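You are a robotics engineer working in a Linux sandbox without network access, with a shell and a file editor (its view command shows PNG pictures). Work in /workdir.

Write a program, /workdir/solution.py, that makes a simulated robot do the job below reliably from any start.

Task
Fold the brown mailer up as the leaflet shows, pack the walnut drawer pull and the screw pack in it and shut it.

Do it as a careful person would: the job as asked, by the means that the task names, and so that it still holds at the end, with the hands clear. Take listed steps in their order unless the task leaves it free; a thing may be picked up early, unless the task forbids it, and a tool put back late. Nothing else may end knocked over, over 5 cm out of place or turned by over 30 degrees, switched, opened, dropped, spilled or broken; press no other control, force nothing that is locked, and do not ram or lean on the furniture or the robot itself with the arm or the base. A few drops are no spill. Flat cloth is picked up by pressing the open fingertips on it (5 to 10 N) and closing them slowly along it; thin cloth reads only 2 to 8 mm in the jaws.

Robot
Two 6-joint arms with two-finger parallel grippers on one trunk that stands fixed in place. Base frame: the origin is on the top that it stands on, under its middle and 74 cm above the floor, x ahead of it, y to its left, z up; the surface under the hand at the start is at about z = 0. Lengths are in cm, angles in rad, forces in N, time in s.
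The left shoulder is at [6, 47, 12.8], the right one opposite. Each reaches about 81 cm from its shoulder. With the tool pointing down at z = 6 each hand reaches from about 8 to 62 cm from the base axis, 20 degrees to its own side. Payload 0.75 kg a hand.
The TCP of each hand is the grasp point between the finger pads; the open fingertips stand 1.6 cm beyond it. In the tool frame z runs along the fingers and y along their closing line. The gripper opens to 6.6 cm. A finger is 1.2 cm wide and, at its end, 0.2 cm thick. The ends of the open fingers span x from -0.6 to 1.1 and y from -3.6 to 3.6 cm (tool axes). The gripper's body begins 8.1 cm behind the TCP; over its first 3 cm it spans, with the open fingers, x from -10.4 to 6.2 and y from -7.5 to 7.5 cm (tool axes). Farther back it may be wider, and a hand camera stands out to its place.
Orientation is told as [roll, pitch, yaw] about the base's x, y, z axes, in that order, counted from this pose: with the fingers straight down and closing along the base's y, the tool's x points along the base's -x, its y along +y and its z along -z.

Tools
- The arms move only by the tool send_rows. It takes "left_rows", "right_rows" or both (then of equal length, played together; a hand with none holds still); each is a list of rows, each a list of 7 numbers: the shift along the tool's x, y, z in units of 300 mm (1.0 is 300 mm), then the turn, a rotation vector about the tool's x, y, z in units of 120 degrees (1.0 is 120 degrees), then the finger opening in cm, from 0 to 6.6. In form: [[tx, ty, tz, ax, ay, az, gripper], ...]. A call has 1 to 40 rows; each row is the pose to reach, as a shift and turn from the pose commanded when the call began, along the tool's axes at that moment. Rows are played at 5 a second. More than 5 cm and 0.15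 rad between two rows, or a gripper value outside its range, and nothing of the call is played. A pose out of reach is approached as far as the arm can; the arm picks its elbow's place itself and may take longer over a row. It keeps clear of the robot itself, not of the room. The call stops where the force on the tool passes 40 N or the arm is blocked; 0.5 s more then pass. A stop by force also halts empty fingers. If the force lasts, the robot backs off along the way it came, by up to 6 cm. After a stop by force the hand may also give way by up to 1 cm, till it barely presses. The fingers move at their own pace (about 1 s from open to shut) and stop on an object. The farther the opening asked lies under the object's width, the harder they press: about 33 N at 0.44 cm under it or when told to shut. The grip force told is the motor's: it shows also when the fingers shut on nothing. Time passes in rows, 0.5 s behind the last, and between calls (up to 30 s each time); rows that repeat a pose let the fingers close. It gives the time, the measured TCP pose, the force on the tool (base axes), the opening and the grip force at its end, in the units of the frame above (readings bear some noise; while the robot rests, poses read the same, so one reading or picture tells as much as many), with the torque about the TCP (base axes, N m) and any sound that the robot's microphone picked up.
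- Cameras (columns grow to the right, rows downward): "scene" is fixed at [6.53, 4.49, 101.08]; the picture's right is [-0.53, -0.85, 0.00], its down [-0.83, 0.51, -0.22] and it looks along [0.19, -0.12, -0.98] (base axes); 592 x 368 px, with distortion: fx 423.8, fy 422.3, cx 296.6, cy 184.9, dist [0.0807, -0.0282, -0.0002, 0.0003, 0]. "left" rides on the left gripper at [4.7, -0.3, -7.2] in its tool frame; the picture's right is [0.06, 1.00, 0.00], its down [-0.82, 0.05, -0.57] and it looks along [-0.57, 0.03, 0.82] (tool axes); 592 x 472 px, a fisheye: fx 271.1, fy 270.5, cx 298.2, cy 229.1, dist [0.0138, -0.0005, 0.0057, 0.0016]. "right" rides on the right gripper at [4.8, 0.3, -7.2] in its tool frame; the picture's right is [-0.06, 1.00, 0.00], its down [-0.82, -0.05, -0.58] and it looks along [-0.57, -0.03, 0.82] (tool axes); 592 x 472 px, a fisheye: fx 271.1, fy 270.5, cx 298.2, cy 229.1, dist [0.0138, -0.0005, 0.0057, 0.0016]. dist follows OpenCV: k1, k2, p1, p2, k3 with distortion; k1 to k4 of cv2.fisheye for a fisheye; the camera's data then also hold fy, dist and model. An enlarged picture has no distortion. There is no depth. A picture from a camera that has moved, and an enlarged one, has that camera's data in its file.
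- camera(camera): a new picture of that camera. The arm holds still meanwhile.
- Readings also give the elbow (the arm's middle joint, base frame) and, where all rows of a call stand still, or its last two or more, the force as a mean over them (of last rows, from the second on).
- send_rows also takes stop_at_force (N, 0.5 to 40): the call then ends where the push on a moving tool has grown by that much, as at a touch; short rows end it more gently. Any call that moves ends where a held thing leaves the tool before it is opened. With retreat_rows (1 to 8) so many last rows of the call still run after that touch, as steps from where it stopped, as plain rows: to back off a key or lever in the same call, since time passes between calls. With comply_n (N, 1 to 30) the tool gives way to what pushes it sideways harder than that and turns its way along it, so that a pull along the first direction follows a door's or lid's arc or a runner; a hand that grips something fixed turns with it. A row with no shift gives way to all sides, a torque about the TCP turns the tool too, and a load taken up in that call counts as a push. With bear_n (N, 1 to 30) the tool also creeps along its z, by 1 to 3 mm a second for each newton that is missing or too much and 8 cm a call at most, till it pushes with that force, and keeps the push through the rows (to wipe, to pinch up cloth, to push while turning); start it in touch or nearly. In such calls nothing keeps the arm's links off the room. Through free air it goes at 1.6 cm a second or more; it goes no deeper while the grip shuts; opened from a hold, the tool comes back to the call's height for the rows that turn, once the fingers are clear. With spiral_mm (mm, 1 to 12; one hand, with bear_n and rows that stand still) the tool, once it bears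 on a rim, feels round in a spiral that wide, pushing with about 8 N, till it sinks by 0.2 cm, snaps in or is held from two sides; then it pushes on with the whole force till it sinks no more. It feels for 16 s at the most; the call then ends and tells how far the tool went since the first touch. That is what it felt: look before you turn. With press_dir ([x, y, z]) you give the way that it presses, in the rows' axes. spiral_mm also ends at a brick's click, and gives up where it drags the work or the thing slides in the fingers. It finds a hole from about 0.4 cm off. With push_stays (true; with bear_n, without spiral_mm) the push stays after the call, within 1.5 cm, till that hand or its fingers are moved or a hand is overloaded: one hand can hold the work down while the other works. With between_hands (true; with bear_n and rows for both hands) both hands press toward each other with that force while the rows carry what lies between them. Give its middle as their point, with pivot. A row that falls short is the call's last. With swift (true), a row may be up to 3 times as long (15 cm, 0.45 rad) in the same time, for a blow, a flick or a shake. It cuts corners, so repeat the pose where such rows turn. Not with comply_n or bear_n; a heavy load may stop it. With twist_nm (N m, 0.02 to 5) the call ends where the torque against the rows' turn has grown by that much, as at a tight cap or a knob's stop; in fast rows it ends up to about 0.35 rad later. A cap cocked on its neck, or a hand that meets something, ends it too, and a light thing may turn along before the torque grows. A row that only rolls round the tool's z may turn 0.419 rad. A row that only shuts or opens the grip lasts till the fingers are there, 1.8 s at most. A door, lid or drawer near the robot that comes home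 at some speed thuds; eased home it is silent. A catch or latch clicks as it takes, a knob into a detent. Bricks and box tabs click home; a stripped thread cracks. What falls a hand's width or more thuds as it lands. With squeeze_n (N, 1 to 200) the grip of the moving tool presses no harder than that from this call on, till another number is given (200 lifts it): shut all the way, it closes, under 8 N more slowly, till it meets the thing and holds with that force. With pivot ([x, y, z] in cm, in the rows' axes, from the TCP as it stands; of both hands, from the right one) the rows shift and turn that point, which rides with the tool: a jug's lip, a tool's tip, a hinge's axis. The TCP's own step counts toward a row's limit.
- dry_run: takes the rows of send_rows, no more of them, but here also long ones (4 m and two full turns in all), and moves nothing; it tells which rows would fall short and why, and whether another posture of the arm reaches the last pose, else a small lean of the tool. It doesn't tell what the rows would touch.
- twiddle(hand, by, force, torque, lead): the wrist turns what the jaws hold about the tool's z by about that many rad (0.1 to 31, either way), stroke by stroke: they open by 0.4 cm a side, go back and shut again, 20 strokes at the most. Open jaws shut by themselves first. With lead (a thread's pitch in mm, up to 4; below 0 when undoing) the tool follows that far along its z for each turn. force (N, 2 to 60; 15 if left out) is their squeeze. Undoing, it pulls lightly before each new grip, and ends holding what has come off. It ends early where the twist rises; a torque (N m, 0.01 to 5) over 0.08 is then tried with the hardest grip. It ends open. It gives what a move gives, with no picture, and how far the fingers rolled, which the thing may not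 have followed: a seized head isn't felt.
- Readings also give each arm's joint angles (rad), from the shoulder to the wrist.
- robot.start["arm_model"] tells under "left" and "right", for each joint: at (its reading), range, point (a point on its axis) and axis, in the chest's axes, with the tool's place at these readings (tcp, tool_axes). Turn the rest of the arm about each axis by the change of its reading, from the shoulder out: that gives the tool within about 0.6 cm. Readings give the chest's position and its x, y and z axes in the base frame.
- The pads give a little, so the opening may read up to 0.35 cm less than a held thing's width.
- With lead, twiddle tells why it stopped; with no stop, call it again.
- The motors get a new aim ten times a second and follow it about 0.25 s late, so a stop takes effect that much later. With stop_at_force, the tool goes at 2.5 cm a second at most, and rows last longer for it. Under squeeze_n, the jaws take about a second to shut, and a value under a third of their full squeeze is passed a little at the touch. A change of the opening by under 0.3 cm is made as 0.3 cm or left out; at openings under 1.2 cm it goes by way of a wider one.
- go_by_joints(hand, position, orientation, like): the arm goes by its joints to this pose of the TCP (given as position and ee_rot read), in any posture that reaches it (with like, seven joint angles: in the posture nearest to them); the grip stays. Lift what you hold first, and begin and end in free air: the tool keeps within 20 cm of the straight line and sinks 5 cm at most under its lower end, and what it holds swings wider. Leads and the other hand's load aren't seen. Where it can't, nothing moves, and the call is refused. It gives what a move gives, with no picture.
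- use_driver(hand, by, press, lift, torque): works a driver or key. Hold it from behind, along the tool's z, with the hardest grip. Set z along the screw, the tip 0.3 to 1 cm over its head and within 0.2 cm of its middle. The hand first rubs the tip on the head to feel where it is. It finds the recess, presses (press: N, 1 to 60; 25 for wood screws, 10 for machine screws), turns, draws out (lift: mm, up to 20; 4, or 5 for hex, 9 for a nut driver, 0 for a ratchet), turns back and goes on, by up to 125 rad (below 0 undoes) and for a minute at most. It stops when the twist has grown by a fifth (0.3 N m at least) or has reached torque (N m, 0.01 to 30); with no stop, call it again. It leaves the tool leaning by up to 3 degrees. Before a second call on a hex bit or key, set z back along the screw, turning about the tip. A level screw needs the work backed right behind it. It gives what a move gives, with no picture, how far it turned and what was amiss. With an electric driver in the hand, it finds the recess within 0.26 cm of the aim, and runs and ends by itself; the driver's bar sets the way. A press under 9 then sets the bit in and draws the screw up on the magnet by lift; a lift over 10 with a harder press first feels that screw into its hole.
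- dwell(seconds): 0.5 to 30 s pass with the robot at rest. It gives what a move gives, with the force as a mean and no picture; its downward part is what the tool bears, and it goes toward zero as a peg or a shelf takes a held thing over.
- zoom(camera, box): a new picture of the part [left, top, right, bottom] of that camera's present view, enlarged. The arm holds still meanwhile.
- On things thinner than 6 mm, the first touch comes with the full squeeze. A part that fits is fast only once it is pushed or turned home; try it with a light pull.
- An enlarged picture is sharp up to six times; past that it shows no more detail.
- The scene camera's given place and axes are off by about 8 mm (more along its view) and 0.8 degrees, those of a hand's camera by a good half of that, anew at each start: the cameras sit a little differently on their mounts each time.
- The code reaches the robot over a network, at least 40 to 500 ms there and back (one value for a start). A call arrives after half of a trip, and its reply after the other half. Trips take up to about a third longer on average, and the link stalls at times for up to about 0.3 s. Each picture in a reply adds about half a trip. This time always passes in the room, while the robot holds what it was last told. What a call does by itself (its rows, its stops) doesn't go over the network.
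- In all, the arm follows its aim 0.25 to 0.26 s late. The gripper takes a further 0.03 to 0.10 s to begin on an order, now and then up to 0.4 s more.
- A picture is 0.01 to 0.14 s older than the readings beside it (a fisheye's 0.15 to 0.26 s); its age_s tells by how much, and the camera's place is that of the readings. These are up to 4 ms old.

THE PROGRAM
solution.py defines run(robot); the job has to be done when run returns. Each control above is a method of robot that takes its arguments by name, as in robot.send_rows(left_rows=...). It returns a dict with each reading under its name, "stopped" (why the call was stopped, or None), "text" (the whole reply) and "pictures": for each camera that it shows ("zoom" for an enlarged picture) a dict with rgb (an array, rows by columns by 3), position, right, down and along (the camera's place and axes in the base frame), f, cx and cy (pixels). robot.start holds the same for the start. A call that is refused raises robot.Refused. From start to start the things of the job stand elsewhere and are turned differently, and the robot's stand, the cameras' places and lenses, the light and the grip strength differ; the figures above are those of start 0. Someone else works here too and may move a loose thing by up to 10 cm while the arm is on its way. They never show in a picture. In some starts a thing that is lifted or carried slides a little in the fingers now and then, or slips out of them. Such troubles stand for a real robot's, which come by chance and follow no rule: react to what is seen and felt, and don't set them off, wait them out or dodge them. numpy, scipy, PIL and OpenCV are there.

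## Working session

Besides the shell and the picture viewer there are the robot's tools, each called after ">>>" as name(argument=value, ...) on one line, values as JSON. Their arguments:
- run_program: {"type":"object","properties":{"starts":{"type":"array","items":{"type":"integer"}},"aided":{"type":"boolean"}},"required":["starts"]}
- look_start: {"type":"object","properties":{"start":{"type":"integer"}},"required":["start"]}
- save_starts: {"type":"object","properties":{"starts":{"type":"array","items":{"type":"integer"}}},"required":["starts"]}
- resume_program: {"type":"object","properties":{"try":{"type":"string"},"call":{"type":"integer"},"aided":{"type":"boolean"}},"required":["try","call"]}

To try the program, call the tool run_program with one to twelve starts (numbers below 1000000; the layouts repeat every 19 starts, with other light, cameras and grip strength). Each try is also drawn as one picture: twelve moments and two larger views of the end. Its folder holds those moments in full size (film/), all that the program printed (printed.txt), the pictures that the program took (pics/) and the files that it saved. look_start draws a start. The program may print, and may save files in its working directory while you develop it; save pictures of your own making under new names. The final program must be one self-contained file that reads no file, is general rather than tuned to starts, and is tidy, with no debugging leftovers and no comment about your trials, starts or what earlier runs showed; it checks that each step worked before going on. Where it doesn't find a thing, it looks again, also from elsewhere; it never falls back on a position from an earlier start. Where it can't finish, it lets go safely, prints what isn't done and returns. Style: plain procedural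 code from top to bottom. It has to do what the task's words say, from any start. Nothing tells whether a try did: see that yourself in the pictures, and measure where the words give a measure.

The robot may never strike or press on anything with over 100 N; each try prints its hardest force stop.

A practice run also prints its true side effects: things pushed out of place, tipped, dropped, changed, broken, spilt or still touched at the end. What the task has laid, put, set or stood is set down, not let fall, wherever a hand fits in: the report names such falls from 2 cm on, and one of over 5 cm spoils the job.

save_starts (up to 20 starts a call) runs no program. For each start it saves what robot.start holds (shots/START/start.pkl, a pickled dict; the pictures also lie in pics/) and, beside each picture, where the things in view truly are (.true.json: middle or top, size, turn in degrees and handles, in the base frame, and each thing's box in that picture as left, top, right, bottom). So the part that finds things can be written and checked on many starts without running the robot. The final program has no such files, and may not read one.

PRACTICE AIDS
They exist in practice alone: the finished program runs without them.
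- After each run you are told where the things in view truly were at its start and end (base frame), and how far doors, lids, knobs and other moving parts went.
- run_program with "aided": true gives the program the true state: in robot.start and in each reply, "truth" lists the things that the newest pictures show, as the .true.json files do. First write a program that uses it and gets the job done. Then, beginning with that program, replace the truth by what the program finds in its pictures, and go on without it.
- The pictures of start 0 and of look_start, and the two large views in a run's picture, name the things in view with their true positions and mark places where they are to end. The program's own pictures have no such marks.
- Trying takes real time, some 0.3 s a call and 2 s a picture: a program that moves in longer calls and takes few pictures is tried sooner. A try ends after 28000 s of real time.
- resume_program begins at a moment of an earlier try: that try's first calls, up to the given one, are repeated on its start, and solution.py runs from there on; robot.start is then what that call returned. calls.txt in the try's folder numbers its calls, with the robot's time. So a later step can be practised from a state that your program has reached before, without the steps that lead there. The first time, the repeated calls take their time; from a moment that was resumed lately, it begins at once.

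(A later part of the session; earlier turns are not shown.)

```bash
cd /workdir; cat src/b_see.py; cat dev/e_front.py dev/e_back.py dev/e_ear.py; cat tmp/m.py dev/mock.py
```

```text
# ---------------------------------------------------------------- cameras

def project(camera, points):
    q = (points - camera["position"]) @ camera["axes"].T
    model, k = camera.get("model"), camera.get("dist")
    if model == "fisheye":
        r = np.hypot(q[..., 0], q[..., 1]) + 1e-9
        t = np.arctan2(r, q[..., 2])
        scale = t * (1 + k[0] * t ** 2 + k[1] * t ** 4 + k[2] * t ** 6 + k[3] * t ** 8) / r
    else:
        scale = 1 / np.maximum(q[..., 2], 1e-3)
        if model == "radial":
            r2 = np.minimum((q[..., 0] ** 2 + q[..., 1] ** 2) * scale ** 2, 1.5)
            scale = scale * (1 + k[0] * r2 + k[1] * r2 ** 2 + k[4] * r2 ** 3)
    return np.stack([camera["cx"] + camera["f"] * scale * q[..., 0],
                     camera["cy"] + camera.get("fy", camera["f"]) * scale * q[..., 1]], -1)


def rays(camera, pixels):
    xy = (np.asarray(pixels, float) - [camera["cx"], camera["cy"]]) / [camera["f"], camera.get("fy", camera["f"])]
    model, k = camera.get("model"), camera.get("dist")
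    t = d = np.linalg.norm(xy, axis=-1, keepdims=True) + 1e-9
    for _ in range(8):
        if model == "fisheye":
            t = d / (1 + k[0] * t ** 2 + k[1] * t ** 4 + k[2] * t ** 6 + k[3] * t ** 8)
        elif model == "radial":
            t = d / (1 + k[0] * t ** 2 + k[1] * t ** 4 + k[4] * t ** 6)
    if model != "fisheye":
        t = np.arctan(t)
    return np.concatenate([xy / d * np.sin(t), np.cos(t)], -1) @ camera["axes"]


def sample(image, pixels):
    pixels = np.clip(pixels, -5, 5000).astype(np.float32)
    return cv2.remap(image, pixels[..., 0], pixels[..., 1], cv2.INTER_LINEAR, borderValue=0)


def shifted(camera, change):
    """The camera moved by change[:3] and turned by change[3:], in base axes."""
    return dict(camera, position=camera["position"] + change[:3], axes=camera["axes"] @ turn(change[3:6]).T)


def mounted(camera, offset, mount):
    """A hand camera's true place, given the errors of its arm's joints and of its mount."""
    tcp, R = links(camera["name"], camera["joints"] + offset)[:2]
    place, axes = camera["on_tool"]
    return dict(camera, position=tcp + R @ (place + mount[:3]), axes=axes @ turn(mount[3:]).T @ R.T)


def develop(name, picture):
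    """Add a picture's true camera place, its brightness and its colour measures."""
    camera = dict(picture, name=name, position=np.array(picture["position"], float),
                  axes=np.array([picture["right"], picture["down"], picture["along"]]))
    rgb = cv2.GaussianBlur(picture["rgb"].astype(np.float32), (0, 0), 0.7) + 3
    camera["light"] = rgb.mean(2) - 3
    camera["warm"] = np.log(rgb[..., 0] / rgb[..., 2])
    camera["red"] = np.log(rgb[..., 0] / rgb[..., 1])
    if name == "scene":
        return shifted(camera, JOB["scene_error"])
    camera["joints"] = read_joints(name)
    tcp, R = links(name, camera["joints"])[:2]
    camera["on_tool"] = ARM[name].setdefault("on_tool", (R.T @ (camera["position"] - tcp), camera["axes"] @ R))
    return mounted(camera, ARM[name]["offset"], ARM[name]["mount"])


def look(name):
    return develop(name, JOB["robot"].camera(camera=name)["pictures"][name])


def look_closely(points):
    """An enlarged scene picture that holds these points."""
    camera = shifted(JOB["scene"], JOB["scene_error"])
    pixels, size = project(camera, points), camera["rgb"].shape[1::-1]
    low = np.clip(pixels.min(0) - 12, 0, np.subtract(size, 40))
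    high = np.clip(pixels.max(0) + 12, low + 40, size)
    reply = JOB["robot"].zoom(camera="scene", box=[int(x) for x in (*low, *high)])
    return develop("scene", reply["pictures"]["zoom"])


# ---------------------------------------------------------------- the flat blank

CARD = 0.3
HALF_OUTLINE = [
    (0, 25.1), (5.6, 25.1), (6.4, 24.94), (7.15, 24.42), (7.55, 23.78), (7.7, 23.0), (7.7, 20.45), (8.22, 20.42),
    (8.25, 19.78), (12.55, 18.2), (12.55, 14.95), (11.65, 13.4), (10.6, 12.03), (9.65, 11.23), (8.95, 10.88),
    (8.3, 10.75), (8.3, 10.5), (9.0, 10.48), (9.05, 10.22), (11.2, 10.07), (13.66, 8.63), (13.66, 5.88),
    (13.28, 5.49), (13.28, 5.28), (14.6, 5.28), (14.65, 4.88), (20.3, 4.54), (20.3, 1.03), (20.6, 0.8),
    (20.6, 0.3), (20.6, -0.2), (20.6, -0.7), (20.3, -1.03), (20.3, -4.54), (14.65, -4.88), (14.6, -5.28),
    (13.28, -5.28), (13.28, -5.49), (13.66, -5.88), (13.66, -8.63), (11.2, -10.07), (9.05, -10.22),
    (9.0, -10.42), (1.1, -10.42), (0.93, -9.85), (0.57, -9.48), (0, -9.32)]
OUTLINE = np.array(HALF_OUTLINE + [(-u, v) for u, v in HALF_OUTLINE[-2:0:-1]])


def box_axes():
    return rot_z(BOX["yaw"])


def at(u, v, w):
    """A point of the mailer's frame in the base frame."""
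    return np.array([BOX["x"], BOX["y"], 0]) + box_axes() @ [u, v, w]


def blank_corners():
    return np.array([at(u, v, 0) for u, v in OUTLINE])


def find_blank(cameras):
    """Match the blank's shape to the card-coloured part of the table. Gives how much of it was seen."""
    step, reach = 0.5, 64
    x, y = np.meshgrid(np.arange(-35, 85, step), np.arange(-65, 65, step))
    table = np.stack([x, y, np.full_like(x, CARD)], -1)
    evidence = np.zeros(x.shape, np.float32)
    for camera in cameras:
        pixels = project(camera, table)
        seen, warm = sample(camera["light"], pixels) > 75, sample(camera["warm"], pixels)
        if seen.any():
            warm -= np.clip(np.percentile(warm[seen], 25), -0.2, 0.2)
            evidence += seen * np.where(np.abs(warm - 0.53) < 0.13, 1.0, -1.0 * (warm < 0.2))
    evidence = np.clip(evidence, -1, 1)
    best = -np.inf
    for yaw in np.radians(np.arange(-180, 180, 3)):
        shape = np.zeros((2 * reach + 1,) * 2, np.float32)
        cv2.fillPoly(shape, [np.round(OUTLINE @ rot_z(yaw)[:2, :2].T / step + reach).astype(np.int32)], 1)
        pattern = 2 * shape - cv2.dilate(shape, np.ones((9, 9), np.uint8))
        _, score, _, (col, row) = cv2.minMaxLoc(cv2.matchTemplate(evidence, pattern, cv2.TM_CCORR))
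        if score / np.abs(pattern).sum() > best:
            best = score / np.abs(pattern).sum()
            BOX.update(x=x[0, col + reach], y=y[row + reach, 0], yaw=yaw)
    return best


def outline_samples():
    points, normals = [], []
    for a, b in zip(OUTLINE, np.roll(OUTLINE, -1, 0)):
        n = int(np.linalg.norm(b - a) / 0.4)
        for k in range(n if n > 1 else 0):
            points.append([*(a + (b - a) * (k + 0.5) / n), CARD])
            normals.append(unit([a[1] - b[1], b[0] - a[0], 0]))
    return np.array(points), np.array(normals)


def find_outline(camera, reach):
    """Where the blank's edge shows, within `reach` pixels of where it is expected."""
    local, normals = outline_samples()
    points, normals = at(0, 0, 0) + local @ box_axes().T, normals @ box_axes().T
    facing = np.sum((camera["position"] - points) * normals, 1) > 0
    local[facing, 2] = points[facing, 2] = CARD / 2
    pixels = project(camera, points)
    along = project(camera, points + 0.02 * np.cross(normals, [0, 0, 1])) - pixels
    out = unit(along[:, ::-1] * [-1, 1] + 1e-12)
    out *= np.sign(np.sum(out * (project(camera, points + 0.02 * normals) - pixels), 1))[:, None]
    steps = np.arange(-reach - 3, reach + 3.01, 0.5)
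    lines = pixels[:, None] + steps[:, None] * out[:, None]
    warm, light = sample(camera["warm"], lines), sample(camera["light"], lines)
    drop = (warm[:, 2:-10] - warm[:, 10:-2]) * (np.minimum(light[:, :-12], light[:, 12:]) > 60)
    best = drop.argmax(1)
    peak = np.clip(warm[:, 5:-7] - warm[:, 7:-5], 0, None) ** 2 * (np.abs(np.arange(drop.shape[1]) - best[:, None]) <= 4)
    found = pixels + ((peak @ steps[6:-6]) / (peak.sum(1) + 1e-9))[:, None] * out
    good = (drop.max(1) > 0.22) & (best > 0) & (best < drop.shape[1] - 1)
    return local[good], found[good], out[good]


def outline_misses(camera, edge, place):
    local, found, out = edge
    points = local @ rot_z(place[2]).T + [place[0], place[1], 0]
    return np.sum((project(camera, points) - found) * out, 1)


def trace_outline(camera, reaches):
    """Follow the blank's edge in a picture whose camera is only roughly known. None if it doesn't fit."""
    place, change = (BOX["x"], BOX["y"], BOX["yaw"]), np.zeros(6)
    for reach in reaches:
        edge = find_outline(shifted(camera, change), reach)
        if len(edge[0]) < 60:
            return None
        firm = 1 + reach / 4
        change = least_squares(
            lambda c: np.r_[outline_misses(shifted(camera, c), edge, place), 0.3 * firm * c[:3], 10 * firm * c[3:]],
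            change, loss="soft_l1" if reach > 10 else "cauchy", f_scale=max(0.5, reach / 10), max_nfev=30).x
    close = np.abs(outline_misses(shifted(camera, change), edge, place)) < 0.8
    return tuple(part[close] for part in edge) if close.mean() > 0.75 else None


def calibrate(views):
    """Solve for the blank's place and the errors of joints and cameras, from pictures of its edge."""
    spread = np.r_[5, 5, 0.2, [1.0] * 3, [0.015] * 3, 2 * [0.015, 0.01, 0.01, 0.04, 0.04, 0.05, 0.4, 0.4, 0.4, 0.01, 0.01, 0.01]]
    start = np.r_[BOX["x"], BOX["y"], BOX["yaw"], np.zeros(30)]
    first = {"left": 9, "right": 21}

    def misses(z):
        x, out = start + z * spread, [z]
        for camera, edge, weight in views:
            if camera["name"] == "scene":
                camera = shifted(camera, x[3:9])
            else:
                k = first[camera["name"]]
                camera = mounted(camera, x[k:k + 6], x[k + 6:k + 12])
            out.append(weight @ outline_misses(camera, edge, x[:3]))
        return np.concatenate(out)

    x = start + least_squares(misses, np.zeros(33), loss="soft_l1", f_scale=2.0, max_nfev=25).x * spread
    BOX.update(x=x[0], y=x[1], yaw=x[2])
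    JOB["scene_error"] = x[3:9]
    for hand, k in first.items():
        ARM[hand].update(offset=x[k:k + 6], mount=x[k + 6:k + 12], q=ARM[hand]["q"] + x[k:k + 6] - ARM[hand]["offset"])
    return np.sqrt(np.mean(misses((x - start) / spread)[33:] ** 2))


def view_weight(camera, edge):
    """Turns a view's misses into six numbers of unit spread, allowing for the play in the arm."""
    play_of = np.array([0.06] * 3 + [0.002] * 3) * (0.2 if camera["name"] == "scene" else 1)
    place = (BOX["x"], BOX["y"], BOX["yaw"])
    here = outline_misses(camera, edge, place)
    slopes = np.array([outline_misses(shifted(camera, d), edge, place) - here for d in np.diag(play_of)])
    _, strength, directions = np.linalg.svd(slopes, full_matrices=False)
    return directions / np.sqrt(strength ** 2 + 0.6 ** 2)[:, None]


def survey():
    """Find the blank, then show it to every camera from several sides to calibrate them and the arms."""
    if find_blank([look("scene")] + JOB["first_views"]) < 0.3:
        return False
    JOB["first_views"] = []
    middle = at(0, 5, 0)
    middle[0] = np.clip(middle[0], 19, 30)
    cameras = [look_closely(blank_corners())]
    for out, up, lean_in, lean_ahead, roll in ((15, 13, 0.1, 0.0, 0.0), (13, 10, 0.3, -0.4, 1.1), (9, 9, 0.65, 0.0, 0.2),
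                                               (13, 12, 0.3, 0.3, -1.1), (14, 8, 0.2, -0.35, -0.4)):
        point = {}
        for hand, s in SIDE.items():
            R = pointing([lean_ahead, s * lean_in, -1], [0, -s, 0]) @ rot_z(s * roll)
            point |= to(hand, middle + [0, -s * out, up], R, 6.6, speed=18, wrist=1, wait=1)
        move(point)
        cameras += [look(hand) for hand in HANDS]
    views = []
    for camera in cameras:
        edge = trace_outline(camera, (32, 24, 16, 10, 6, 4, 4))
        if edge is not None:
            views.append((camera, edge, view_weight(camera, edge)))
    names = [camera["name"] for camera, _, _ in views]
    if min(names.count(hand) for hand in HANDS) < 3 or "scene" not in names:
        return False
    return calibrate(views) < 2.5


def begin(robot):
    JOB.update(robot=robot, reading=robot.start, heard=0, scene_error=np.zeros(6))
    for hand in HANDS:
        ARM[hand] = dict(offset=np.zeros(6), mount=np.zeros(6), way=np.zeros(6), grip=6.6)
        adopt_pose(hand)
    JOB["scene"] = develop("scene", robot.start["pictures"]["scene"])
    JOB["first_views"] = [develop(hand, robot.start["pictures"][hand]) for hand in HANDS]
    move(to("left", *rest_pose("left"), speed=18) | to("right", *rest_pose("right"), speed=18))
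    for hand in HANDS:
        tip, R = rest_pose(hand)
        jump(hand, joints_for(hand, tip + [-1, 0, 1], R))


L,Rr='left','right'
def keyed(hand,a,keys):
    K=np.array(keys,float); return reaching(hand,*[np.interp(a,K[:,0],k) for k in K.T[1:]])
def overfold(B,W,top):
    gap=0
    for _ in range(1):
        n=on(W,0,0,1,top)-on(W,0,0,0,top)
        gap-= (B(top)[Rr]['tip']-fingertip(Rr,B(top)[Rr]['finger']))@n
        move(B(top,gap=gap)); status(f'gap {gap:.2f}')
    for t in(5,10,30,30):
        linger(t); status(f'held {t}'); move(*[B(a) for a in(125,110,90,70)]); status('free'); move(*[B(a) for a in(90,110,125)],B(top,gap=gap))
def body(robot):
    W='front wall'; E='right front ear'
    move(to(Rr,at(20,-8,10),speed=15))
    for n,p,h,g,gh in(('screw pack',(35.3,-23.4),252,(39,-37),200),('walnut drawer pull',(22.1,-26.8),135,(32,-45),180)):
        say(pick_up(Rr,n,p,np.radians(h)),opening(Rr)); set_down(Rr,n,g,np.radians(gh)); status('parked')
    mark('parked')
    move(*hold(L,-5,-6.5,62,-15,5)); sync()
    keys=((22,35,12,180),(80,22,26,195),(155,38,40,195))
    R0=keyed(Rr,0,keys); f=finger_toward(R0,-UP)
    pry(Rr,E,-7.6,4.66,R0,40); sync('rest')
    if BOX[E]<5 and not MOCK: return
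    move(*lift_off(L,2),*hold(L,-1,0.9,65,-20,6)); sync()
    move(to(Rr,at(14.6,-8.3,0.45),finger=f,speed=5),to(Rr,at(12.5,-8.5,0.5),finger=f,speed=4),to(Rr,at(10,-9.3,0.5),finger=f,speed=3),to(Rr,at(8.3,-9.3,0.5),finger=f,speed=3,push=way(-3,0,3))); status('under')
    def B(a,r=4.4,**k): return touch(Rr,W,np.interp(a,(50,90),(8.1,5)),r,a,keyed(Rr,a,keys),f,speed=4,**k)
    move(B(20),B(40),B(60)); check(W,60); move(B(80),B(100,wait=10)); check(W,100); move(B(80),B(60),B(35)); sync('down')
    keys=((50,22,36,180),(90,22,32,195),(155,38,40,195)); R1=keyed(Rr,50,keys)
    def ear(a,out=3.5,**k): return to(Rr,on(E,-7.6,out,0.5,a),finger=f,**k)
    move(to(Rr,on(E,-9,6,-1,0),finger=f),ear(30,5.8),ear(25),ear(-10,speed=3,wait=3)); status('ear'); snap('ear',Rr)
    move(ear(15),ear(15,6),to(Rr,on(W,13,7,0),R1,finger=f)); sync('ear')
    move(*lift_off(L,2),*hold(L,-1,3.7,65,-20,4.6)); sync()
    move(B(BOX[W]-12,6.5),B(BOX[W]-12))
    for a in(60,75,90,112,138):
        move(B(a)); check(W,a)
        if a in(138,): snap(f'{a}',L)
    overfold(B,W,138)
    move(*[B(a) for a in(135,112,90,75)]); BOX[W]=90; sync('let go')
    move(to(Rr,tip_pose(Rr,ARM[Rr]['q'])[0]+way(2,0,5)),*lift_off(L,2)); mark('front')
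    W='back wall'; E='right lid wing'
    move(*hold(L,-4,16.5,65,0,6)); sync()
    keys=((12,35,5,180),(80,28,-34,130),(150,46,-45,105)); R0=keyed(Rr,0,keys)
    pry(Rr,E,16.5,4.33,R0,40,wrist=1); sync('rest')
    if BOX[E]<5 and not MOCK: return
    move(to(Rr,at(13.5,16.3,0.45),finger=f,speed=5),to(Rr,at(11.5,16.1,0.5),finger=f,speed=4),to(Rr,at(9.1,16,0.5),finger=f,speed=3)); status('under')
    move(*lift_off(L,2),*hold(L,-17,-0.5,62,-25,6)); sync()
    def B(a,r=10.8,**k): return touch(Rr,W,np.interp(a,(50,90),(8.6,6)),r,a,keyed(Rr,a,keys),f,speed=6,**k)
    for a in(10,25,40,55,72,90,105,120,138):
        move(B(a)); check(W,a)
        if a in(90,138): snap(f'{a}',L)
    overfold(B,W,138)
    move(*[B(a) for a in(135,120,105,90,75)]); BOX[W]=90; sync('let go')
    move(to(Rr,tip_pose(Rr,ARM[Rr]['q'])[0]+way(11,0,0)));  snap('end',L,'scene'); mark('back')
def run(robot): start_dev(robot,body,'/workdir/runs/016_start7/state_40.pkl')
L,Rr='left','right'
def overfold(B,W,top):
    n=on(W,0,0,1,top)-on(W,0,0,0,top)
    gap= -(B(top)[Rr]['tip']-fingertip(Rr,B(top)[Rr]['finger']))@n
    move(B(top,gap=gap)); status(f'gap {gap:.2f}'); linger(15); status('held')
def body(robot):
    W='back wall'; E='right lid wing'
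    move(*hold(L,-4,16.5,65,0,6)); sync()
    keys=((12,35,5,180),(80,28,-34,130),(150,46,-45,105)); R0=keyed(Rr,0,keys); f=finger_toward(R0,-UP)
    pry(Rr,E,16.5,4.33,R0,40,wrist=1); sync('rest')
    if BOX[E]<5 and not MOCK: return
    move(to(Rr,at(13.5,16.3,0.45),finger=f,speed=5),to(Rr,at(11.5,16.1,0.5),finger=f,speed=4),to(Rr,at(9.1,16,0.5),finger=f,speed=3)); status('under')
    move(*lift_off(L,2),*hold_floor(L,-3,-1,73)); sync()
    def B(a,r=10.8,**k): return touch(Rr,W,np.interp(a,(50,90),(8.6,6)),r,a,keyed(Rr,a,keys),f,speed=6,**k)
    for a in(10,25,40,55,72,90):
        move(B(a)); check(W,a)
    snap('90',L); linger(4)
    move(*[B(a) for a in(72,55,35)]); BOX[W]=45; sync('down')
    move(*lift_off(L,7),*hold(L,-17,-0.5,62,-25,6)); sync()
    for a in(55,72,90,105,120,140):
        move(B(a)); check(W,a)
    overfold(B,W,140); snap('140',L)
    move(*[B(a) for a in(135,120,105,90,75)]); BOX[W]=86; sync('let go')
    move(to(Rr,tip_pose(Rr,ARM[Rr]['q'])[0]+way(11,0,0)));  snap('end',L,'scene'); mark('back')
    for h in(Rr,L):
        if h==L: move(*lift_off(L),*hold(Rr,17,-0.5,62,-25,6))
        for e in('front','back'):
            fold_ear(h,e); sync(e)
    mark('ears'); snap('end','scene')
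def run(robot): start_dev(robot,body,'/workdir/runs/029_start7/state_86.pkl')
L,Rr='left','right'
def keyed(hand,a,keys):
    K=np.array(keys,float); return reaching(hand,*[np.interp(a,K[:,0],k) for k in K.T[1:]])
def body(robot):
    W='front wall'; E='right front ear'
    move(to(Rr,at(20,-8,10),speed=15))
    move(*hold(L,-5,-6.5,62,-15,5)); sync()
    keys=((22,35,15,0),(90,30,25,0),(155,35,30,-30))
    R0=keyed(Rr,0,keys); f=finger_toward(R0,-UP)
    pry(Rr,E,-7.6,4.66,R0,40); sync('rest')
    if BOX[E]<5 and not MOCK: return
    move(*lift_off(L,2),*hold(L,-3,-1,65,-20,6)); sync()
    move(to(Rr,at(14.6,-8.3,0.5),finger=f,speed=5),to(Rr,at(12.5,-8.5,0.5),finger=f,speed=4),to(Rr,at(10,-9.3,0.5),finger=f,speed=3)); status('under')
    for u in(9.3,8.6,7.9):
        move(to(Rr,at(u,-9.3,0.5),finger=f,speed=3,push=way(-2,0,2))); status(f'u{u}')
    snap('lift',Rr)
    def B(a,r=4.4): return touch(Rr,W,7.5,r,a,keyed(Rr,a,keys),f,speed=4)
    for a in(20,40,65,90,112,135,153):
        move(B(a)); BOX[W]=a; status(f'{a}')
        if a==65: move(B(45),B(25)); move(*lift_off(L,2),*hold(L,-3,3.8,65,-20,4.5)); sync(); move(B(45),B(65))
        if a in(65,153): snap(f'{a}',L)
    linger(12); status('held')
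    move(*[B(a) for a in(135,112,90,70)]); BOX[W]=90; sync('let go')
    move(to(Rr,tip_pose(Rr,ARM[Rr]['q'])[0]+way(8,0,5))); snap('end',L,'scene'); mark('front')
def run(robot): start_dev(robot,body,'/workdir/runs/016_start7/state_40.pkl')
exec(open('/workdir/dev/mock.py').read()); exec(open('/workdir/dev/e.py').read())
import re
mock(18,0,-90); MOCK=True
_m=re.search(r"'(/workdir/runs/.*pkl)'",open('/workdir/dev/e.py').read())
if _m:
    _n,_a,_b,_j=pickle.load(open(_m.group(1),'rb')); ARM.update(_a); BOX.update(_b)
body(None); SHOTS and sheet()
# kinematic stand-in for the robot: joint margins, clearances, drawings
exec(open('/workdir/dev/off.py').read())
from scipy.spatial import ConvexHull, cKDTree
def _box(x0,x1,y0,y1,z0,z1): return np.array([[x,y,z] for x in(x0,x1) for y in(y0,y1) for z in(z0,z1)],float)
def hand_parts(g):
    P=[]
    for f in(-1,1):
        P.append(np.array([[x,f*(g/2+y),z] for z,xs,ys in((1.6,(-.25,.75),(0,.22)),(-3,(-2.1,2.0),(.55,2.2)),(-5,(-3,2.5),(.8,2.5)),(-7.2,(-2,1.7),(.8,2.5))) for x in xs for y in ys]))
    return P+[_box(-2,1.7,-7.5,7.5,-10,-7.2),_box(1.7,6.2,-1.3,1.3,-9.5,-6.8),_box(-11,-3,-2.4,2.4,-14,-9.5),_box(-2.7,2.7,-3,3,-23,-10)]
def arm_parts(h,q,g):
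    tcp,R,pts,ax=links(h,q); out=[p@R.T+tcp for p in hand_parts(g)]
    for a,b,y in((pts[2],pts[3],ax[4]),(pts[1],pts[2],ax[1])):
        x=unit(b-a); out.append(_box(-2,np.linalg.norm(b-a)+2,-3,3,-2.5,2.5)@np.array([x,y,np.cross(x,y)])+a)
    return out
def dense(p,step=0.8):
    H=ConvexHull(p); E={tuple(sorted((t[i],t[(i+1)%3]))) for t in H.simplices for i in range(3)}
    return np.concatenate([np.linspace(p[a],p[b],int(np.linalg.norm(p[a]-p[b])/step)+2) for a,b in E])
def panel_poly(n,st):
    R,t=panel_frame(n,st); return np.c_[np.array(PANELS[n][3],float),np.zeros(len(PANELS[n][3]))]@R.T+t
_pp={}
def panel_pts(n,st):
    if n not in _pp:
        o=np.array(PANELS[n][3],np.float32); g=np.array([(u,v) for u in np.arange(o[:,0].min(),o[:,0].max(),.4) for v in np.arange(o[:,1].min(),o[:,1].max(),.4) if cv2.pointPolygonTest(o,(float(u),float(v)),False)>=0]+[p for a,b in zip(o,np.roll(o,1,0)) for p in np.linspace(a,b,int(np.linalg.norm(a-b)/.3)+2)])
        _pp[n]=np.c_[g,np.zeros(len(g))]
    R,t=panel_frame(n,st); return _pp[n]@R.T+t
PARTN=['fin-','fin+','rail','eye','d405','wrist','fore','upper']
def card_hits(h,q,g,st,margin=0.0):
    out=[]; P={n:panel_pts(n,st) for n in PANELS}
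    for pn,p in zip(PARTN,arm_parts(h,q,g)):
        E=ConvexHull(p).equations
        for n in PANELS:
            d=(P[n]@E[:,:3].T+E[:,3]).max(1).min()-0.15
            if d<margin: out.append(f"{h[0]}.{pn}/{''.join(w[0] for w in n.split())}{d:.1f}")
    return out
def clear(st):
    o={}; D={}
    for h in HANDS:
        q,g=st[h]; P=arm_parts(h,q,g); D[h]=np.concatenate([dense(p,1.2) for p in P[:7]])
        o[h[0]+'q5']=abs(q[4]); o[h[0]+'lim']=min((q-JOINT_LOW).min(),(JOINT_HIGH-q).min())
        o[h[0]+'tab']=min(p[:,2].min() for p in P[2:]); o[h[0]+'pole']=np.hypot(D[h][:,0],D[h][:,1]).min()-2.2
        o[h[0]+'leaf']=(44+0.6*np.minimum(D[h][:,2],26)-D[h][:,0]+np.maximum(D[h][:,2]-27,0)*3).min()
    o['hands']=cKDTree(D['left']).query(D['right'])[0].min(); return o
def draw(st,eye,size=(400,300),f=2600,mid=None):
    mid=at(0,0,6) if mid is None else mid; z=-unit(way(*eye)); x=unit(np.cross(z,UP+1e-3*way(0,1,0)))
    cam=dict(position=mid-300*z,axes=np.array([x,np.cross(z,x),z]),f=f,cx=size[0]/2,cy=size[1]/2)
    im=np.full((size[1],size[0],3),235,np.uint8); zb=np.full(im.shape[:2],1e9); X,Y=np.meshgrid(np.arange(size[0]),np.arange(size[1])); ray=rays(cam,np.stack([X,Y],-1))
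    def face(p,n,col,edge=False):
        m=np.zeros(zb.shape,np.uint8); px=np.round(project(cam,p)*8).astype(np.int32); cv2.fillPoly(m,[px],1,shift=3)
        if edge: cv2.polylines(m,[px],True,2,shift=3)
        i=np.nonzero(m); dd=np.linalg.norm(p-cam['position'],axis=1); d=np.clip(((p[0]-cam['position'])@n)/(ray[i]@n+1e-9),dd.min()-.5,dd.max()); k=d<zb[i]; i=(i[0][k],i[1][k])
        zb[i]=d[k]; im[i]=np.array(col)*(0.55+0.45*abs(n@unit([.3,.5,.8])))*np.where(m[i]==2,.4,1)[:,None]
    for n in PANELS: face(panel_poly(n,st['box']),panel_frame(n,st['box'])[0][:,2],(110,170,220),True)
    parts=[(p,(200,120,90) if h=='left' else (110,160,110)) for h in HANDS for p in arm_parts(h,*st[h])]+[(_box(-2,2,-2,2,0,12),(90,90,90))]
    for p,c in parts:
        H=ConvexHull(p)
        for t,e in zip(H.simplices,H.equations):
            if e[:3]@z<0.05: face(p[t],e[:3],c)
    return im
TR=[]; SHOTS=[]
def _state(): return dict({h:(ARM[h]['q'].copy(),ARM[h]['grip']) for h in HANDS},box=dict(BOX))
def _play(tracks,**k):
    for k in range(len(next(iter(tracks.values())))):
        for h,t in tracks.items(): ARM[h].update(q=t[k][0],grip=t[k][1],push=t[k][2])
        TR.append(_state())
    return True
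def _status(tag=''):
    C=[clear(s) for s in TR[::2]+[_state()]]; m={k:min(c[k] for c in C) for k in C[0]}
    lim=dict(q5=.35,lim=.15,tab=1,pole=5,leaf=3,ands=4)
    print(f"{tag}: {len(TR)/5:.1f}s",*[np.round(ARM[h]['q'][3:],1) for h in HANDS],' '.join(f'{k}={v:.2f}' for k,v in m.items() if v<lim[k[1:]]),'|',*[x for h in HANDS for x in card_hits(h,*_state()[h],BOX,0.3) if not('fin' in x and '-' not in x[-4:])]); TR.clear()
def mock(x,y,yaw,**angles):
    G=globals(); G.update(play=_play,status=_status,mark=_status,say=print,where=lambda h:tip_pose(h,ARM[h]['q']),opening=lambda h:ARM[h]['grip'],snap=lambda tag,*c:SHOTS.append((tag,_state())),sync=lambda *a,**k:None,jump=lambda h,q:ARM[h].update(q=q),linger=lambda s:None)
    for h in HANDS: ARM[h]=dict(offset=np.zeros(6),way=np.zeros(6),grip=6.6,push=np.zeros(3),q=joints_for(h,*rest_pose(h)),sure=True)
    BOX.clear(); BOX.update(x=x,y=y,yaw=np.radians(yaw),**{n:0 for n in PANELS}); BOX.update({k.replace('_',' '):v for k,v in angles.items()}); TR.clear(); SHOTS.clear(); JOB['heard']=0; JOB['reading']={'left_ft_force':[0,0,0],'right_ft_force':[0,0,0]}
def sheet(eyes=((0.3,-1,0.7),),cols=4,pick=None,**k):
    ims=[]
    for tag,st in SHOTS if pick is None else [SHOTS[i] for i in pick]:
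        for e in eyes: ims.append(cv2.putText(draw(st,e,**k),tag,(3,14),0,.5,(0,0,200)))
    while len(ims)%cols: ims.append(ims[0]*0)
    cv2.imwrite('/workdir/tmp/a.png',np.vstack([np.hstack(ims[i:i+cols]) for i in range(0,len(ims),cols)]))
```

```bash
cd /workdir; cat runs/036_start7/notes.txt; echo; cat runs/037_start7/notes.txt; echo; ./see 3 500; cat dev/off.py dev/opt.py tmp/tr.py tmp/o.py; ls runs/038_start7 runs/038_start7/film
```

```text
[185 448s] sq7: fw=84 lbe=91 lfe=90 rbe=90 rfe=90 riw=112 rlw=6.1 row=90 rwt=68 | 17.6,1.0,-89 | l[0 0 0] r[1 1 0]g0.90
   F [0.6, -4.6, 5.1] 8.4 [ 8.8  -1.98  2.01]
[186 450s] push 6:  | 17.6,1.1,-89 | l[0 0 0] r[1 1 2]g0.90
   F [0.6, 1.0, 13.1] 8.6 [ 8.77 -1.97  1.93]
[187 451s] push 12:  | 17.6,1.0,-89 | l[0 0 0] r[ 1  0 -3]g0.92
   F [1.0, 5.1, 9.5] 5.3 [ 8.81 -2.    1.48]
[188 453s] push 18: bw=82 | 17.4,0.5,-89 | l[0 0 0] r[  8  -2 -12]g0.90
   F [1.7, 5.0, 7.4] 5.6 [ 9.43 -2.25  0.55]
[190 456s] lean:  | 17.4,0.1,-89 | l[1 0 1] r[ 2 -1 -3]g1.10
   F [1.9, 8.5, -4.9] 8.0 [ 9.61 -2.34  0.63]
[191 457s] full:  | 17.3,0.0,-89 t1 | l[ 2 -1  2] r[ 4 -1 -3]g0.95
   F [1.9, 6.3, -6.1] 32.7 [ 9.78 -2.32  0.63]
[192 458s] rise 86: rwt=70 | 17.4,0.2,-89 t1 | l[2 0 2] r[ 2 -1 -2]g0.84
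   F [-1.2, -5.9, -1.0] 32.9 [ 9.62 -2.32  0.69]
[193 459s] rise 91: riw=109 | 17.4,0.4,-89 t1 | l[2 0 2] r[ 0 -1 -1]g0.81
   F [-2.8, -6.6, 0.9] 32.7 [ 9.41 -2.31  0.86]
[194 460s] rise 96: rwt=73 | 17.5,0.6,-89 t1 | l[2 0 2] r[-1  0  1]g0.86
   F [-1.5, -7.5, 2.1] 32.7 [ 9.32 -2.19  0.99]
[195 461s] rise 100: low=2.2 riw=106 rwt=75 | 17.5,0.7,-89 t2 | l[2 0 2] r[-2  1  3]g0.90
   F [-2.2, -8.6, 4.5] 32.5 [ 9.22 -2.17  1.22]
[196 463s] open: low=0.3 riw=100 row=88 rwt=56 | 17.6,-0.5,-89 | l[2 0 2] r[1 0 0]
   F [2.4, 9.5, -2.3] 1.4 [ 9.47 -2.22  0.97]

[172 434s] again: fw=84 lbe=91 lfe=90 rbe=92 rfe=91 rlw=6.1 row=49 | 17.5,1.0,-89 | l[-1  1 -1] r[ 1 -1 -1]
[173 436s] 90: riw=2.1 row=86 rwt=3.0 | 17.5,1.0,-89 | l[-1  1 -1] r[ 1  0 -1]
[174 437s] roll 15 10: rfe=93 riw=9.6 row=91 rwt=12 | 17.5,1.0,-89 | l[-1  1 -1] r[ 1  1 -1]
[175 439s] roll 40 12: rbe=97 rfe=106 riw=13 rwt=34 | 17.5,1.0,-89 | l[-1  1 -1] r[0 1 1]
[176 440s] roll 65 12: rbe=92 rfe=92 rwt=58 | 17.5,1.0,-89 | l[-1  1 -1] r[-3  1  4]
[177 441s] roll 90 12: rbe=95 riw=18 rwt=72 | 17.5,1.0,-89 | l[-1  1 -1] r[-3  1  5]
[178 442s] roll 100 25: rbe=97 riw=43 rwt=75 | 17.5,1.0,-89 | l[-1  1 -1] r[-3  1  4]g3.08
  ! 179 stopped in row 2 (right hand): the held thing left the tool; the commanded pose is now the measured one
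[179 444s] roll 100 50: rbe=89 rfe=89 riw=81 row=88 rwt=70 | 17.5,1.0,-89 | l[0 0 0] r[0 0 0]
  ! 180 stopped in row 2 (right hand): the held thing left the tool; the commanded pose is now the measured one
[180 445s] roll 95 75: riw=101 rwt=66 | 17.6,1.0,-89 | l[0 0 0] r[0 0 0]
[181 447s] pinched: riw=113 row=90 | 17.6,1.1,-89 | l[0 0 0] r[3 0 0]g0.88
[184 453s] sync: riw=62 row=52 rwt=38 | 17.5,0.5,-88 | l[-1  0 -2] r[ 2 -1  0]
[184 453s] MARK right: fw=84 lbe=91 lfe=90 rbe=88 rfe=90 riw=62 rlw=6.1 row=52 rwt=38 | 17.5,0.5,-88 | l[-1  0 -2] r[ 2 -1  0]
[187 463s] MARK end: lbe=91 lfe=90 rbe=88 riw=62 rlw=6.1 row=52 rwt=38 | 17.5,0.5,-88 | l[-1  1  0] r[ 2 -1  1]

runs/038_start7
[174 441s] nudge: fw=84 lbe=91 lfe=90 rbe=92 rlw=6.1 | 17.4,1.0,-90 | l[-1  0 -1] r[ 1 10  1]
[176 444s] MARK nudged: bw=83 fw=84 lbe=91 lfe=90 rbe=92 rlw=6.1 | 17.4,1.0,-90 | l[-1  0 -1] r[1 1 1]
[177 449s] again: rfe=91 row=49 | 17.4,1.0,-90 | l[-1  0 -1] r[ 1 -1 -1]
[178 452s] 90: riw=3.3 row=85 rwt=3.8 | 17.4,1.0,-90 | l[-1  0 -1] r[ 1  0 -1]
[179 453s] roll 15 10: riw=9.4 row=91 rwt=12 | 17.4,1.0,-90 | l[-1  0 -1] r[2 1 0]
[180 454s] roll 40 12: rbe=96 rfe=97 riw=12 rwt=35 | 17.4,1.0,-90 | l[-1  0 -1] r[-1  1  2]
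[181 455s] roll 65 12: rbe=92 rfe=91 row=88 rwt=62 | 17.4,1.0,-90 | l[-1  0 -1] r[-2  1  3]
[182 456s] roll 90 12: riw=9.9 rwt=86 | 17.4,1.0,-90 | l[-1  0 -1] r[-1  1  3]
[183 457s] roll 100 25: rbe=97 rfe=96 riw=27 row=91 rwt=88 | 17.4,1.0,-90 | l[-1  0 -1] r[-2  1  4]
  ! 184 stopped in row 2 (right hand): the held thing left the tool; the commanded pose is now the measured one
[184 459s] roll 100 50: rbe=89 rfe=89 riw=56 row=88 rwt=90 | 17.4,1.0,-90 | l[0 0 0] r[0 0 0]
[185 461s] roll 95 75: riw=70 | 17.4,1.0,-90 | l[0 0 0] r[-2  2  7]g1.87
[186 463s] pinched: riw=74 | 17.4,1.0,-90 | l[0 0 0] r[-2  2  7]g1.76
[189 469s] sync: riw=40 row=52 rwt=51 | 17.3,0.6,-90 | l[-1  0 -3] r[ 0 -1 -1]
[189 469s] MARK right: fw=84 lbe=91 lfe=90 rbe=89 rfe=89 riw=40 rlw=6.1 row=52 rwt=51 | 17.3,0.6,-90 | l[-1  0 -3] r[ 0 -1 -1]
# offline access to the program's functions
import glob,sys
sys.path.insert(0,'/workdir/tmp')
for _f in sorted(glob.glob('/workdir/src/*.py'))+['/workdir/dev/harness.py']: exec(compile(open(_f).read(),_f,'exec'))
from mont import montage
def restore(e):
    ARM.clear(); ARM.update(copy.deepcopy(e['ARM'])); BOX.clear(); BOX.update(copy.deepcopy(e['BOX'])); JOB.update(copy.deepcopy(e['JOB'])); JOB['reading']=e['r'] if 'left_position' in e['r'] else e['reading']
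def loadlog(d): return pickle.load(open(f'/workdir/runs/{d}/log.pkl','rb'))
def loadcam(d,e):
    restore(e); p=dict(e['pic']); p['rgb']=cv2.imread(f"/workdir/runs/{d}/{p['file']}")[...,::-1].copy(); return develop(e['kw']['camera'],p)
def etruth(e): return {t['name'].replace('brown mailer','').strip():t for t in e['r'].get('truth',[])}
# offline search for hand orientations with good margins
exec(open('/workdir/dev/mock.py').read())
from functools import lru_cache
def _planes(p):
    E=ConvexHull(p).equations; return np.unique(np.round(E,4),axis=0)
_F=_planes(hand_parts(0)[1]); _B=[_planes(p) for p in hand_parts(0)[2:]]
_BV=np.concatenate(hand_parts(0)[2:]); _BD=np.concatenate([dense(p,2.5) for p in hand_parts(0)[2:]]); _BD=np.unique(np.round(_BD,2),axis=0)
_FV=hand_parts(0)[1]
@lru_cache(2000)
def _cloud(key):
    st=dict(key); P=[panel_pts(n,st)[::2] for n in PANELS]
    return np.concatenate(P).astype(np.float32),np.concatenate([[i]*len(p) for i,p in enumerate(P)])
PN=[''.join(w[0] for w in n.split()) for n in PANELS]
def body_dist(P): return np.min([(P@E[:,:3].T+E[:,3]).max(1) for E in _B],0)
def finger_dist(P,g):
    Q=P.copy(); Q[:,1]=np.abs(Q[:,1])-g/2; return (Q@_F[:,:3].T+_F[:,3]).max(1),np.linalg.norm(Q-TIP,axis=1)
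def margins(h,q,g,st,other=None,soft=(),floor=1.2):
    tcp,R,pts,ax=links(h,q); m={}
    m['q5']=(abs(q[4])-0.3)/0.1; m['lim']=min((q-JOINT_LOW).min(),(JOINT_HIGH-q).min())/0.1
    D=_BD@R.T+tcp; F=np.concatenate([(_FV+[0,g/2,0])*[1,s,1] for s in(1,-1)]); FW=F@R.T+tcp
    m['tab']=D[:,2].min()-floor; m['ftab']=(FW[F[:,2]<1,2].min()-0.3)/0.3
    A=np.concatenate([D,FW]); fore=np.linspace(pts[2],pts[3],8)
    m['pole']=min(np.hypot(A[:,0],A[:,1]).min()-2.2,np.hypot(fore[:,0],fore[:,1]).min()-6)/2-2
    m['leaf']=(44+0.6*np.minimum(A[:,2],26)-A[:,0]+np.maximum(A[:,2]-27,0)*3).min()-2
    C,lab=_cloud(tuple(st.items())); P=((C-tcp)@R).astype(np.float32); k=(P[:,2]<2.5)&(np.abs(P[:,0]+2)<12)&(np.abs(P[:,1])<11); P=P[k]; lab=lab[k]
    if len(P):
        k=P[:,2]<-4
        if k.any(): d=body_dist(P[k]); m['body/'+PN[lab[k][d.argmin()]]]=(d.min()-0.9)/0.7
        d,r=finger_dist(P,g); s=(d-0.15+0.25)/np.maximum(r,1)/0.1
        s=np.where(r<1.2,9,s)
        for n,b in dict(soft).items(): s[lab==list(PANELS).index(n)]+=b
        m['fin/'+PN[lab[s.argmin()]]]=s.min()
    if other is not None:
        t2,R2=links(OTHER[h],other[0])[:2]; P=(A-t2)@R2; P2=(_BD@R2.T+t2-tcp)@R
        m['hands']=(min(body_dist(P).min(),body_dist(P2).min(),finger_dist(P,other[1])[0].min()+1)-3)/1.5
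    return m
def judge(h,poses,other=None,show=False,**kw):
    best=None
    tips=[p-f*g/2*R[:,1] for p,R,g,f,_ in poses]
    q=joints_for(h,tips[0],poses[0][1]); opts=[]
    for q0 in(q,np.r_[q[:3],wrap(q[3]+np.pi),-q[4],wrap(q[5]+np.pi)]):
        qs=[q0]
        for t,p in zip(tips[1:],poses[1:]):
            n=joints_for(h,t,p[1]); n=n if n[4]*q0[4]>0 else np.r_[n[:3],n[3]+np.pi,-n[4],n[5]+np.pi]
            qs.append(qs[-1]+wrap(n-qs[-1]))
        qs=np.array(qs); opts.append((min((qs-JOINT_LOW).min(),(JOINT_HIGH-qs).min(),0.4)+0.01*np.sign(q0[4]),qs))
    qs=max(opts,key=lambda o:o[0])[1]; V=[]
    for k,(q,p) in enumerate(zip(qs,poses)):
        m=margins(h,q,p[2],BOX|p[4],other[k] if isinstance(other,list) else other,**kw)
        if k: m['step']=(0.9-np.abs(q-qs[k-1]).max())/0.15
        V+=list(m.values())
        if show: print('  ',np.round(q[3:],2),' '.join(f'{a}={b:.1f}' for a,b in m.items() if b<2))
    V=np.array(V); return V.min()-np.log(np.exp(-2*(V-V.min())).sum())/2
def search(h,make,low,high,n=25,pop=40,seed=0,x0=None,**kw):
    rng=np.random.default_rng(seed); low,high=np.array(low,float),np.array(high,float)
    X=rng.uniform(low,high,(pop*4,len(low)))
    if x0 is not None: X[0]=x0
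    S=np.array([judge(h,make(*x),**kw) for x in X]); k=np.argsort(-S)[:pop]; X,S=X[k],S[k]
    for it in range(n):
        for i in range(pop):
            a,b=rng.choice(pop,2,False); e=np.argsort(-S)[rng.integers(5)]
            y=np.clip(X[i]+0.7*(X[e]-X[i])+0.6*(X[a]-X[b]),low,high); s=judge(h,make(*y),**kw)
            if s>S[i]: X[i],S[i]=y,s
    x=np.round(X[S.argmax()],1); print('best',x,round(S.max(),2)); judge(h,make(*x),show=True,**kw); return x
def show_poses(h,poses,other=None,tag=''):
    for p,R,g,f,a in poses:
        SHOTS.append((tag,{h:(joints_for(h,p-f*g/2*R[:,1],R),g),OTHER[h]:other or (ARM[OTHER[h]]['q'],6.6),'box':BOX|a}))
exec(open('/workdir/dev/off.py').read())
d,h,a,b=sys.argv[1],sys.argv[2],int(sys.argv[3]),int(sys.argv[4])
for e in loadlog(d):
    if a<=e['n']<=b and 'left_position' in e['r']:
        restore(e); p,R=where(h); f=finger_toward(R,-UP); p0,R0=tip_pose(h,ARM[h]['q'])
        print(e['n'],e['r']['clock'],'is',local(fingertip(h,f)),'plan',local(p0+f*ARM[h]['grip']/2*R0[:,1]),'F',box_axes().T@e['r'][h+'_ft_force'],'g',opening(h),*[f"{etruth(e)[n]['now']}" for n in etruth(e) if ''.join(w[0] for w in n.split()) in sys.argv[5:]])
exec(open('/workdir/dev/opt.py').read())
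ears={f'{s}_{e}_ear':91 for s in HANDS for e in('front','back')}
mock(18,0,-90,front_wall=84,back_wall=83,**ears)
L,Rr=HANDS
I='right inner wall'
def work(v,sw,ro):
    P=[]
    for A,phi,rise in((50,0,64),(90,0,64),(90,50,64),(90,95,66),(90,135,76),(90,180,86)):
        st={'right outer wall':A,'right wall top':phi/2,I:phi/2}; BOX.update(st)
        R=reaching(Rr,rise,sw,ro); p=on(I,v,3.4,-0.2); g=max(0,(9.7-local(p)[0])/np.sin(np.radians(rise)))
        if A==50: p=on(I,v,5,0)-1.5*UP+way(.4,0,0)
        P.append((p,R,g,finger_toward(R,way(-1,0,0)),st))
    return P
for v in():
    print(v,judge(Rr,work(v,0,0),show=True))
P=work(-2,0,0)
others=[(joints_for(Rr,p-f*g/2*R[:,1],R),g) for p,R,g,f,_ in P]
done={'left outer wall':90,'left wall top':90,'left inner wall':90}
for lo,hi in((90,100),(-90,-80)):
    def mk(u,v,e,s,r):
        R=reaching(L,e,s,r); return [(at(u,v,.6),R,6.6,finger_toward(R,way(0,1,0)),p[4]|done) for p in P]
    search(L,mk,(-6,-3,45,-50,lo),(2,0,90,30,hi),n=10,other=others)
runs/038_start7:
calls.txt
film
film.png
log.pkl
notes.txt
p
pics
printed.txt
solution.py
state_176.pkl
state_189.pkl

runs/038_start7/film:
00_425s.png
01_425s.png
02_425s.png
03_449s.png
04_449s.png
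05_449s.png
06_449s.png
07_449s.png
08_449s.png
09_469s.png
10_469s.png
11_469s.png
```

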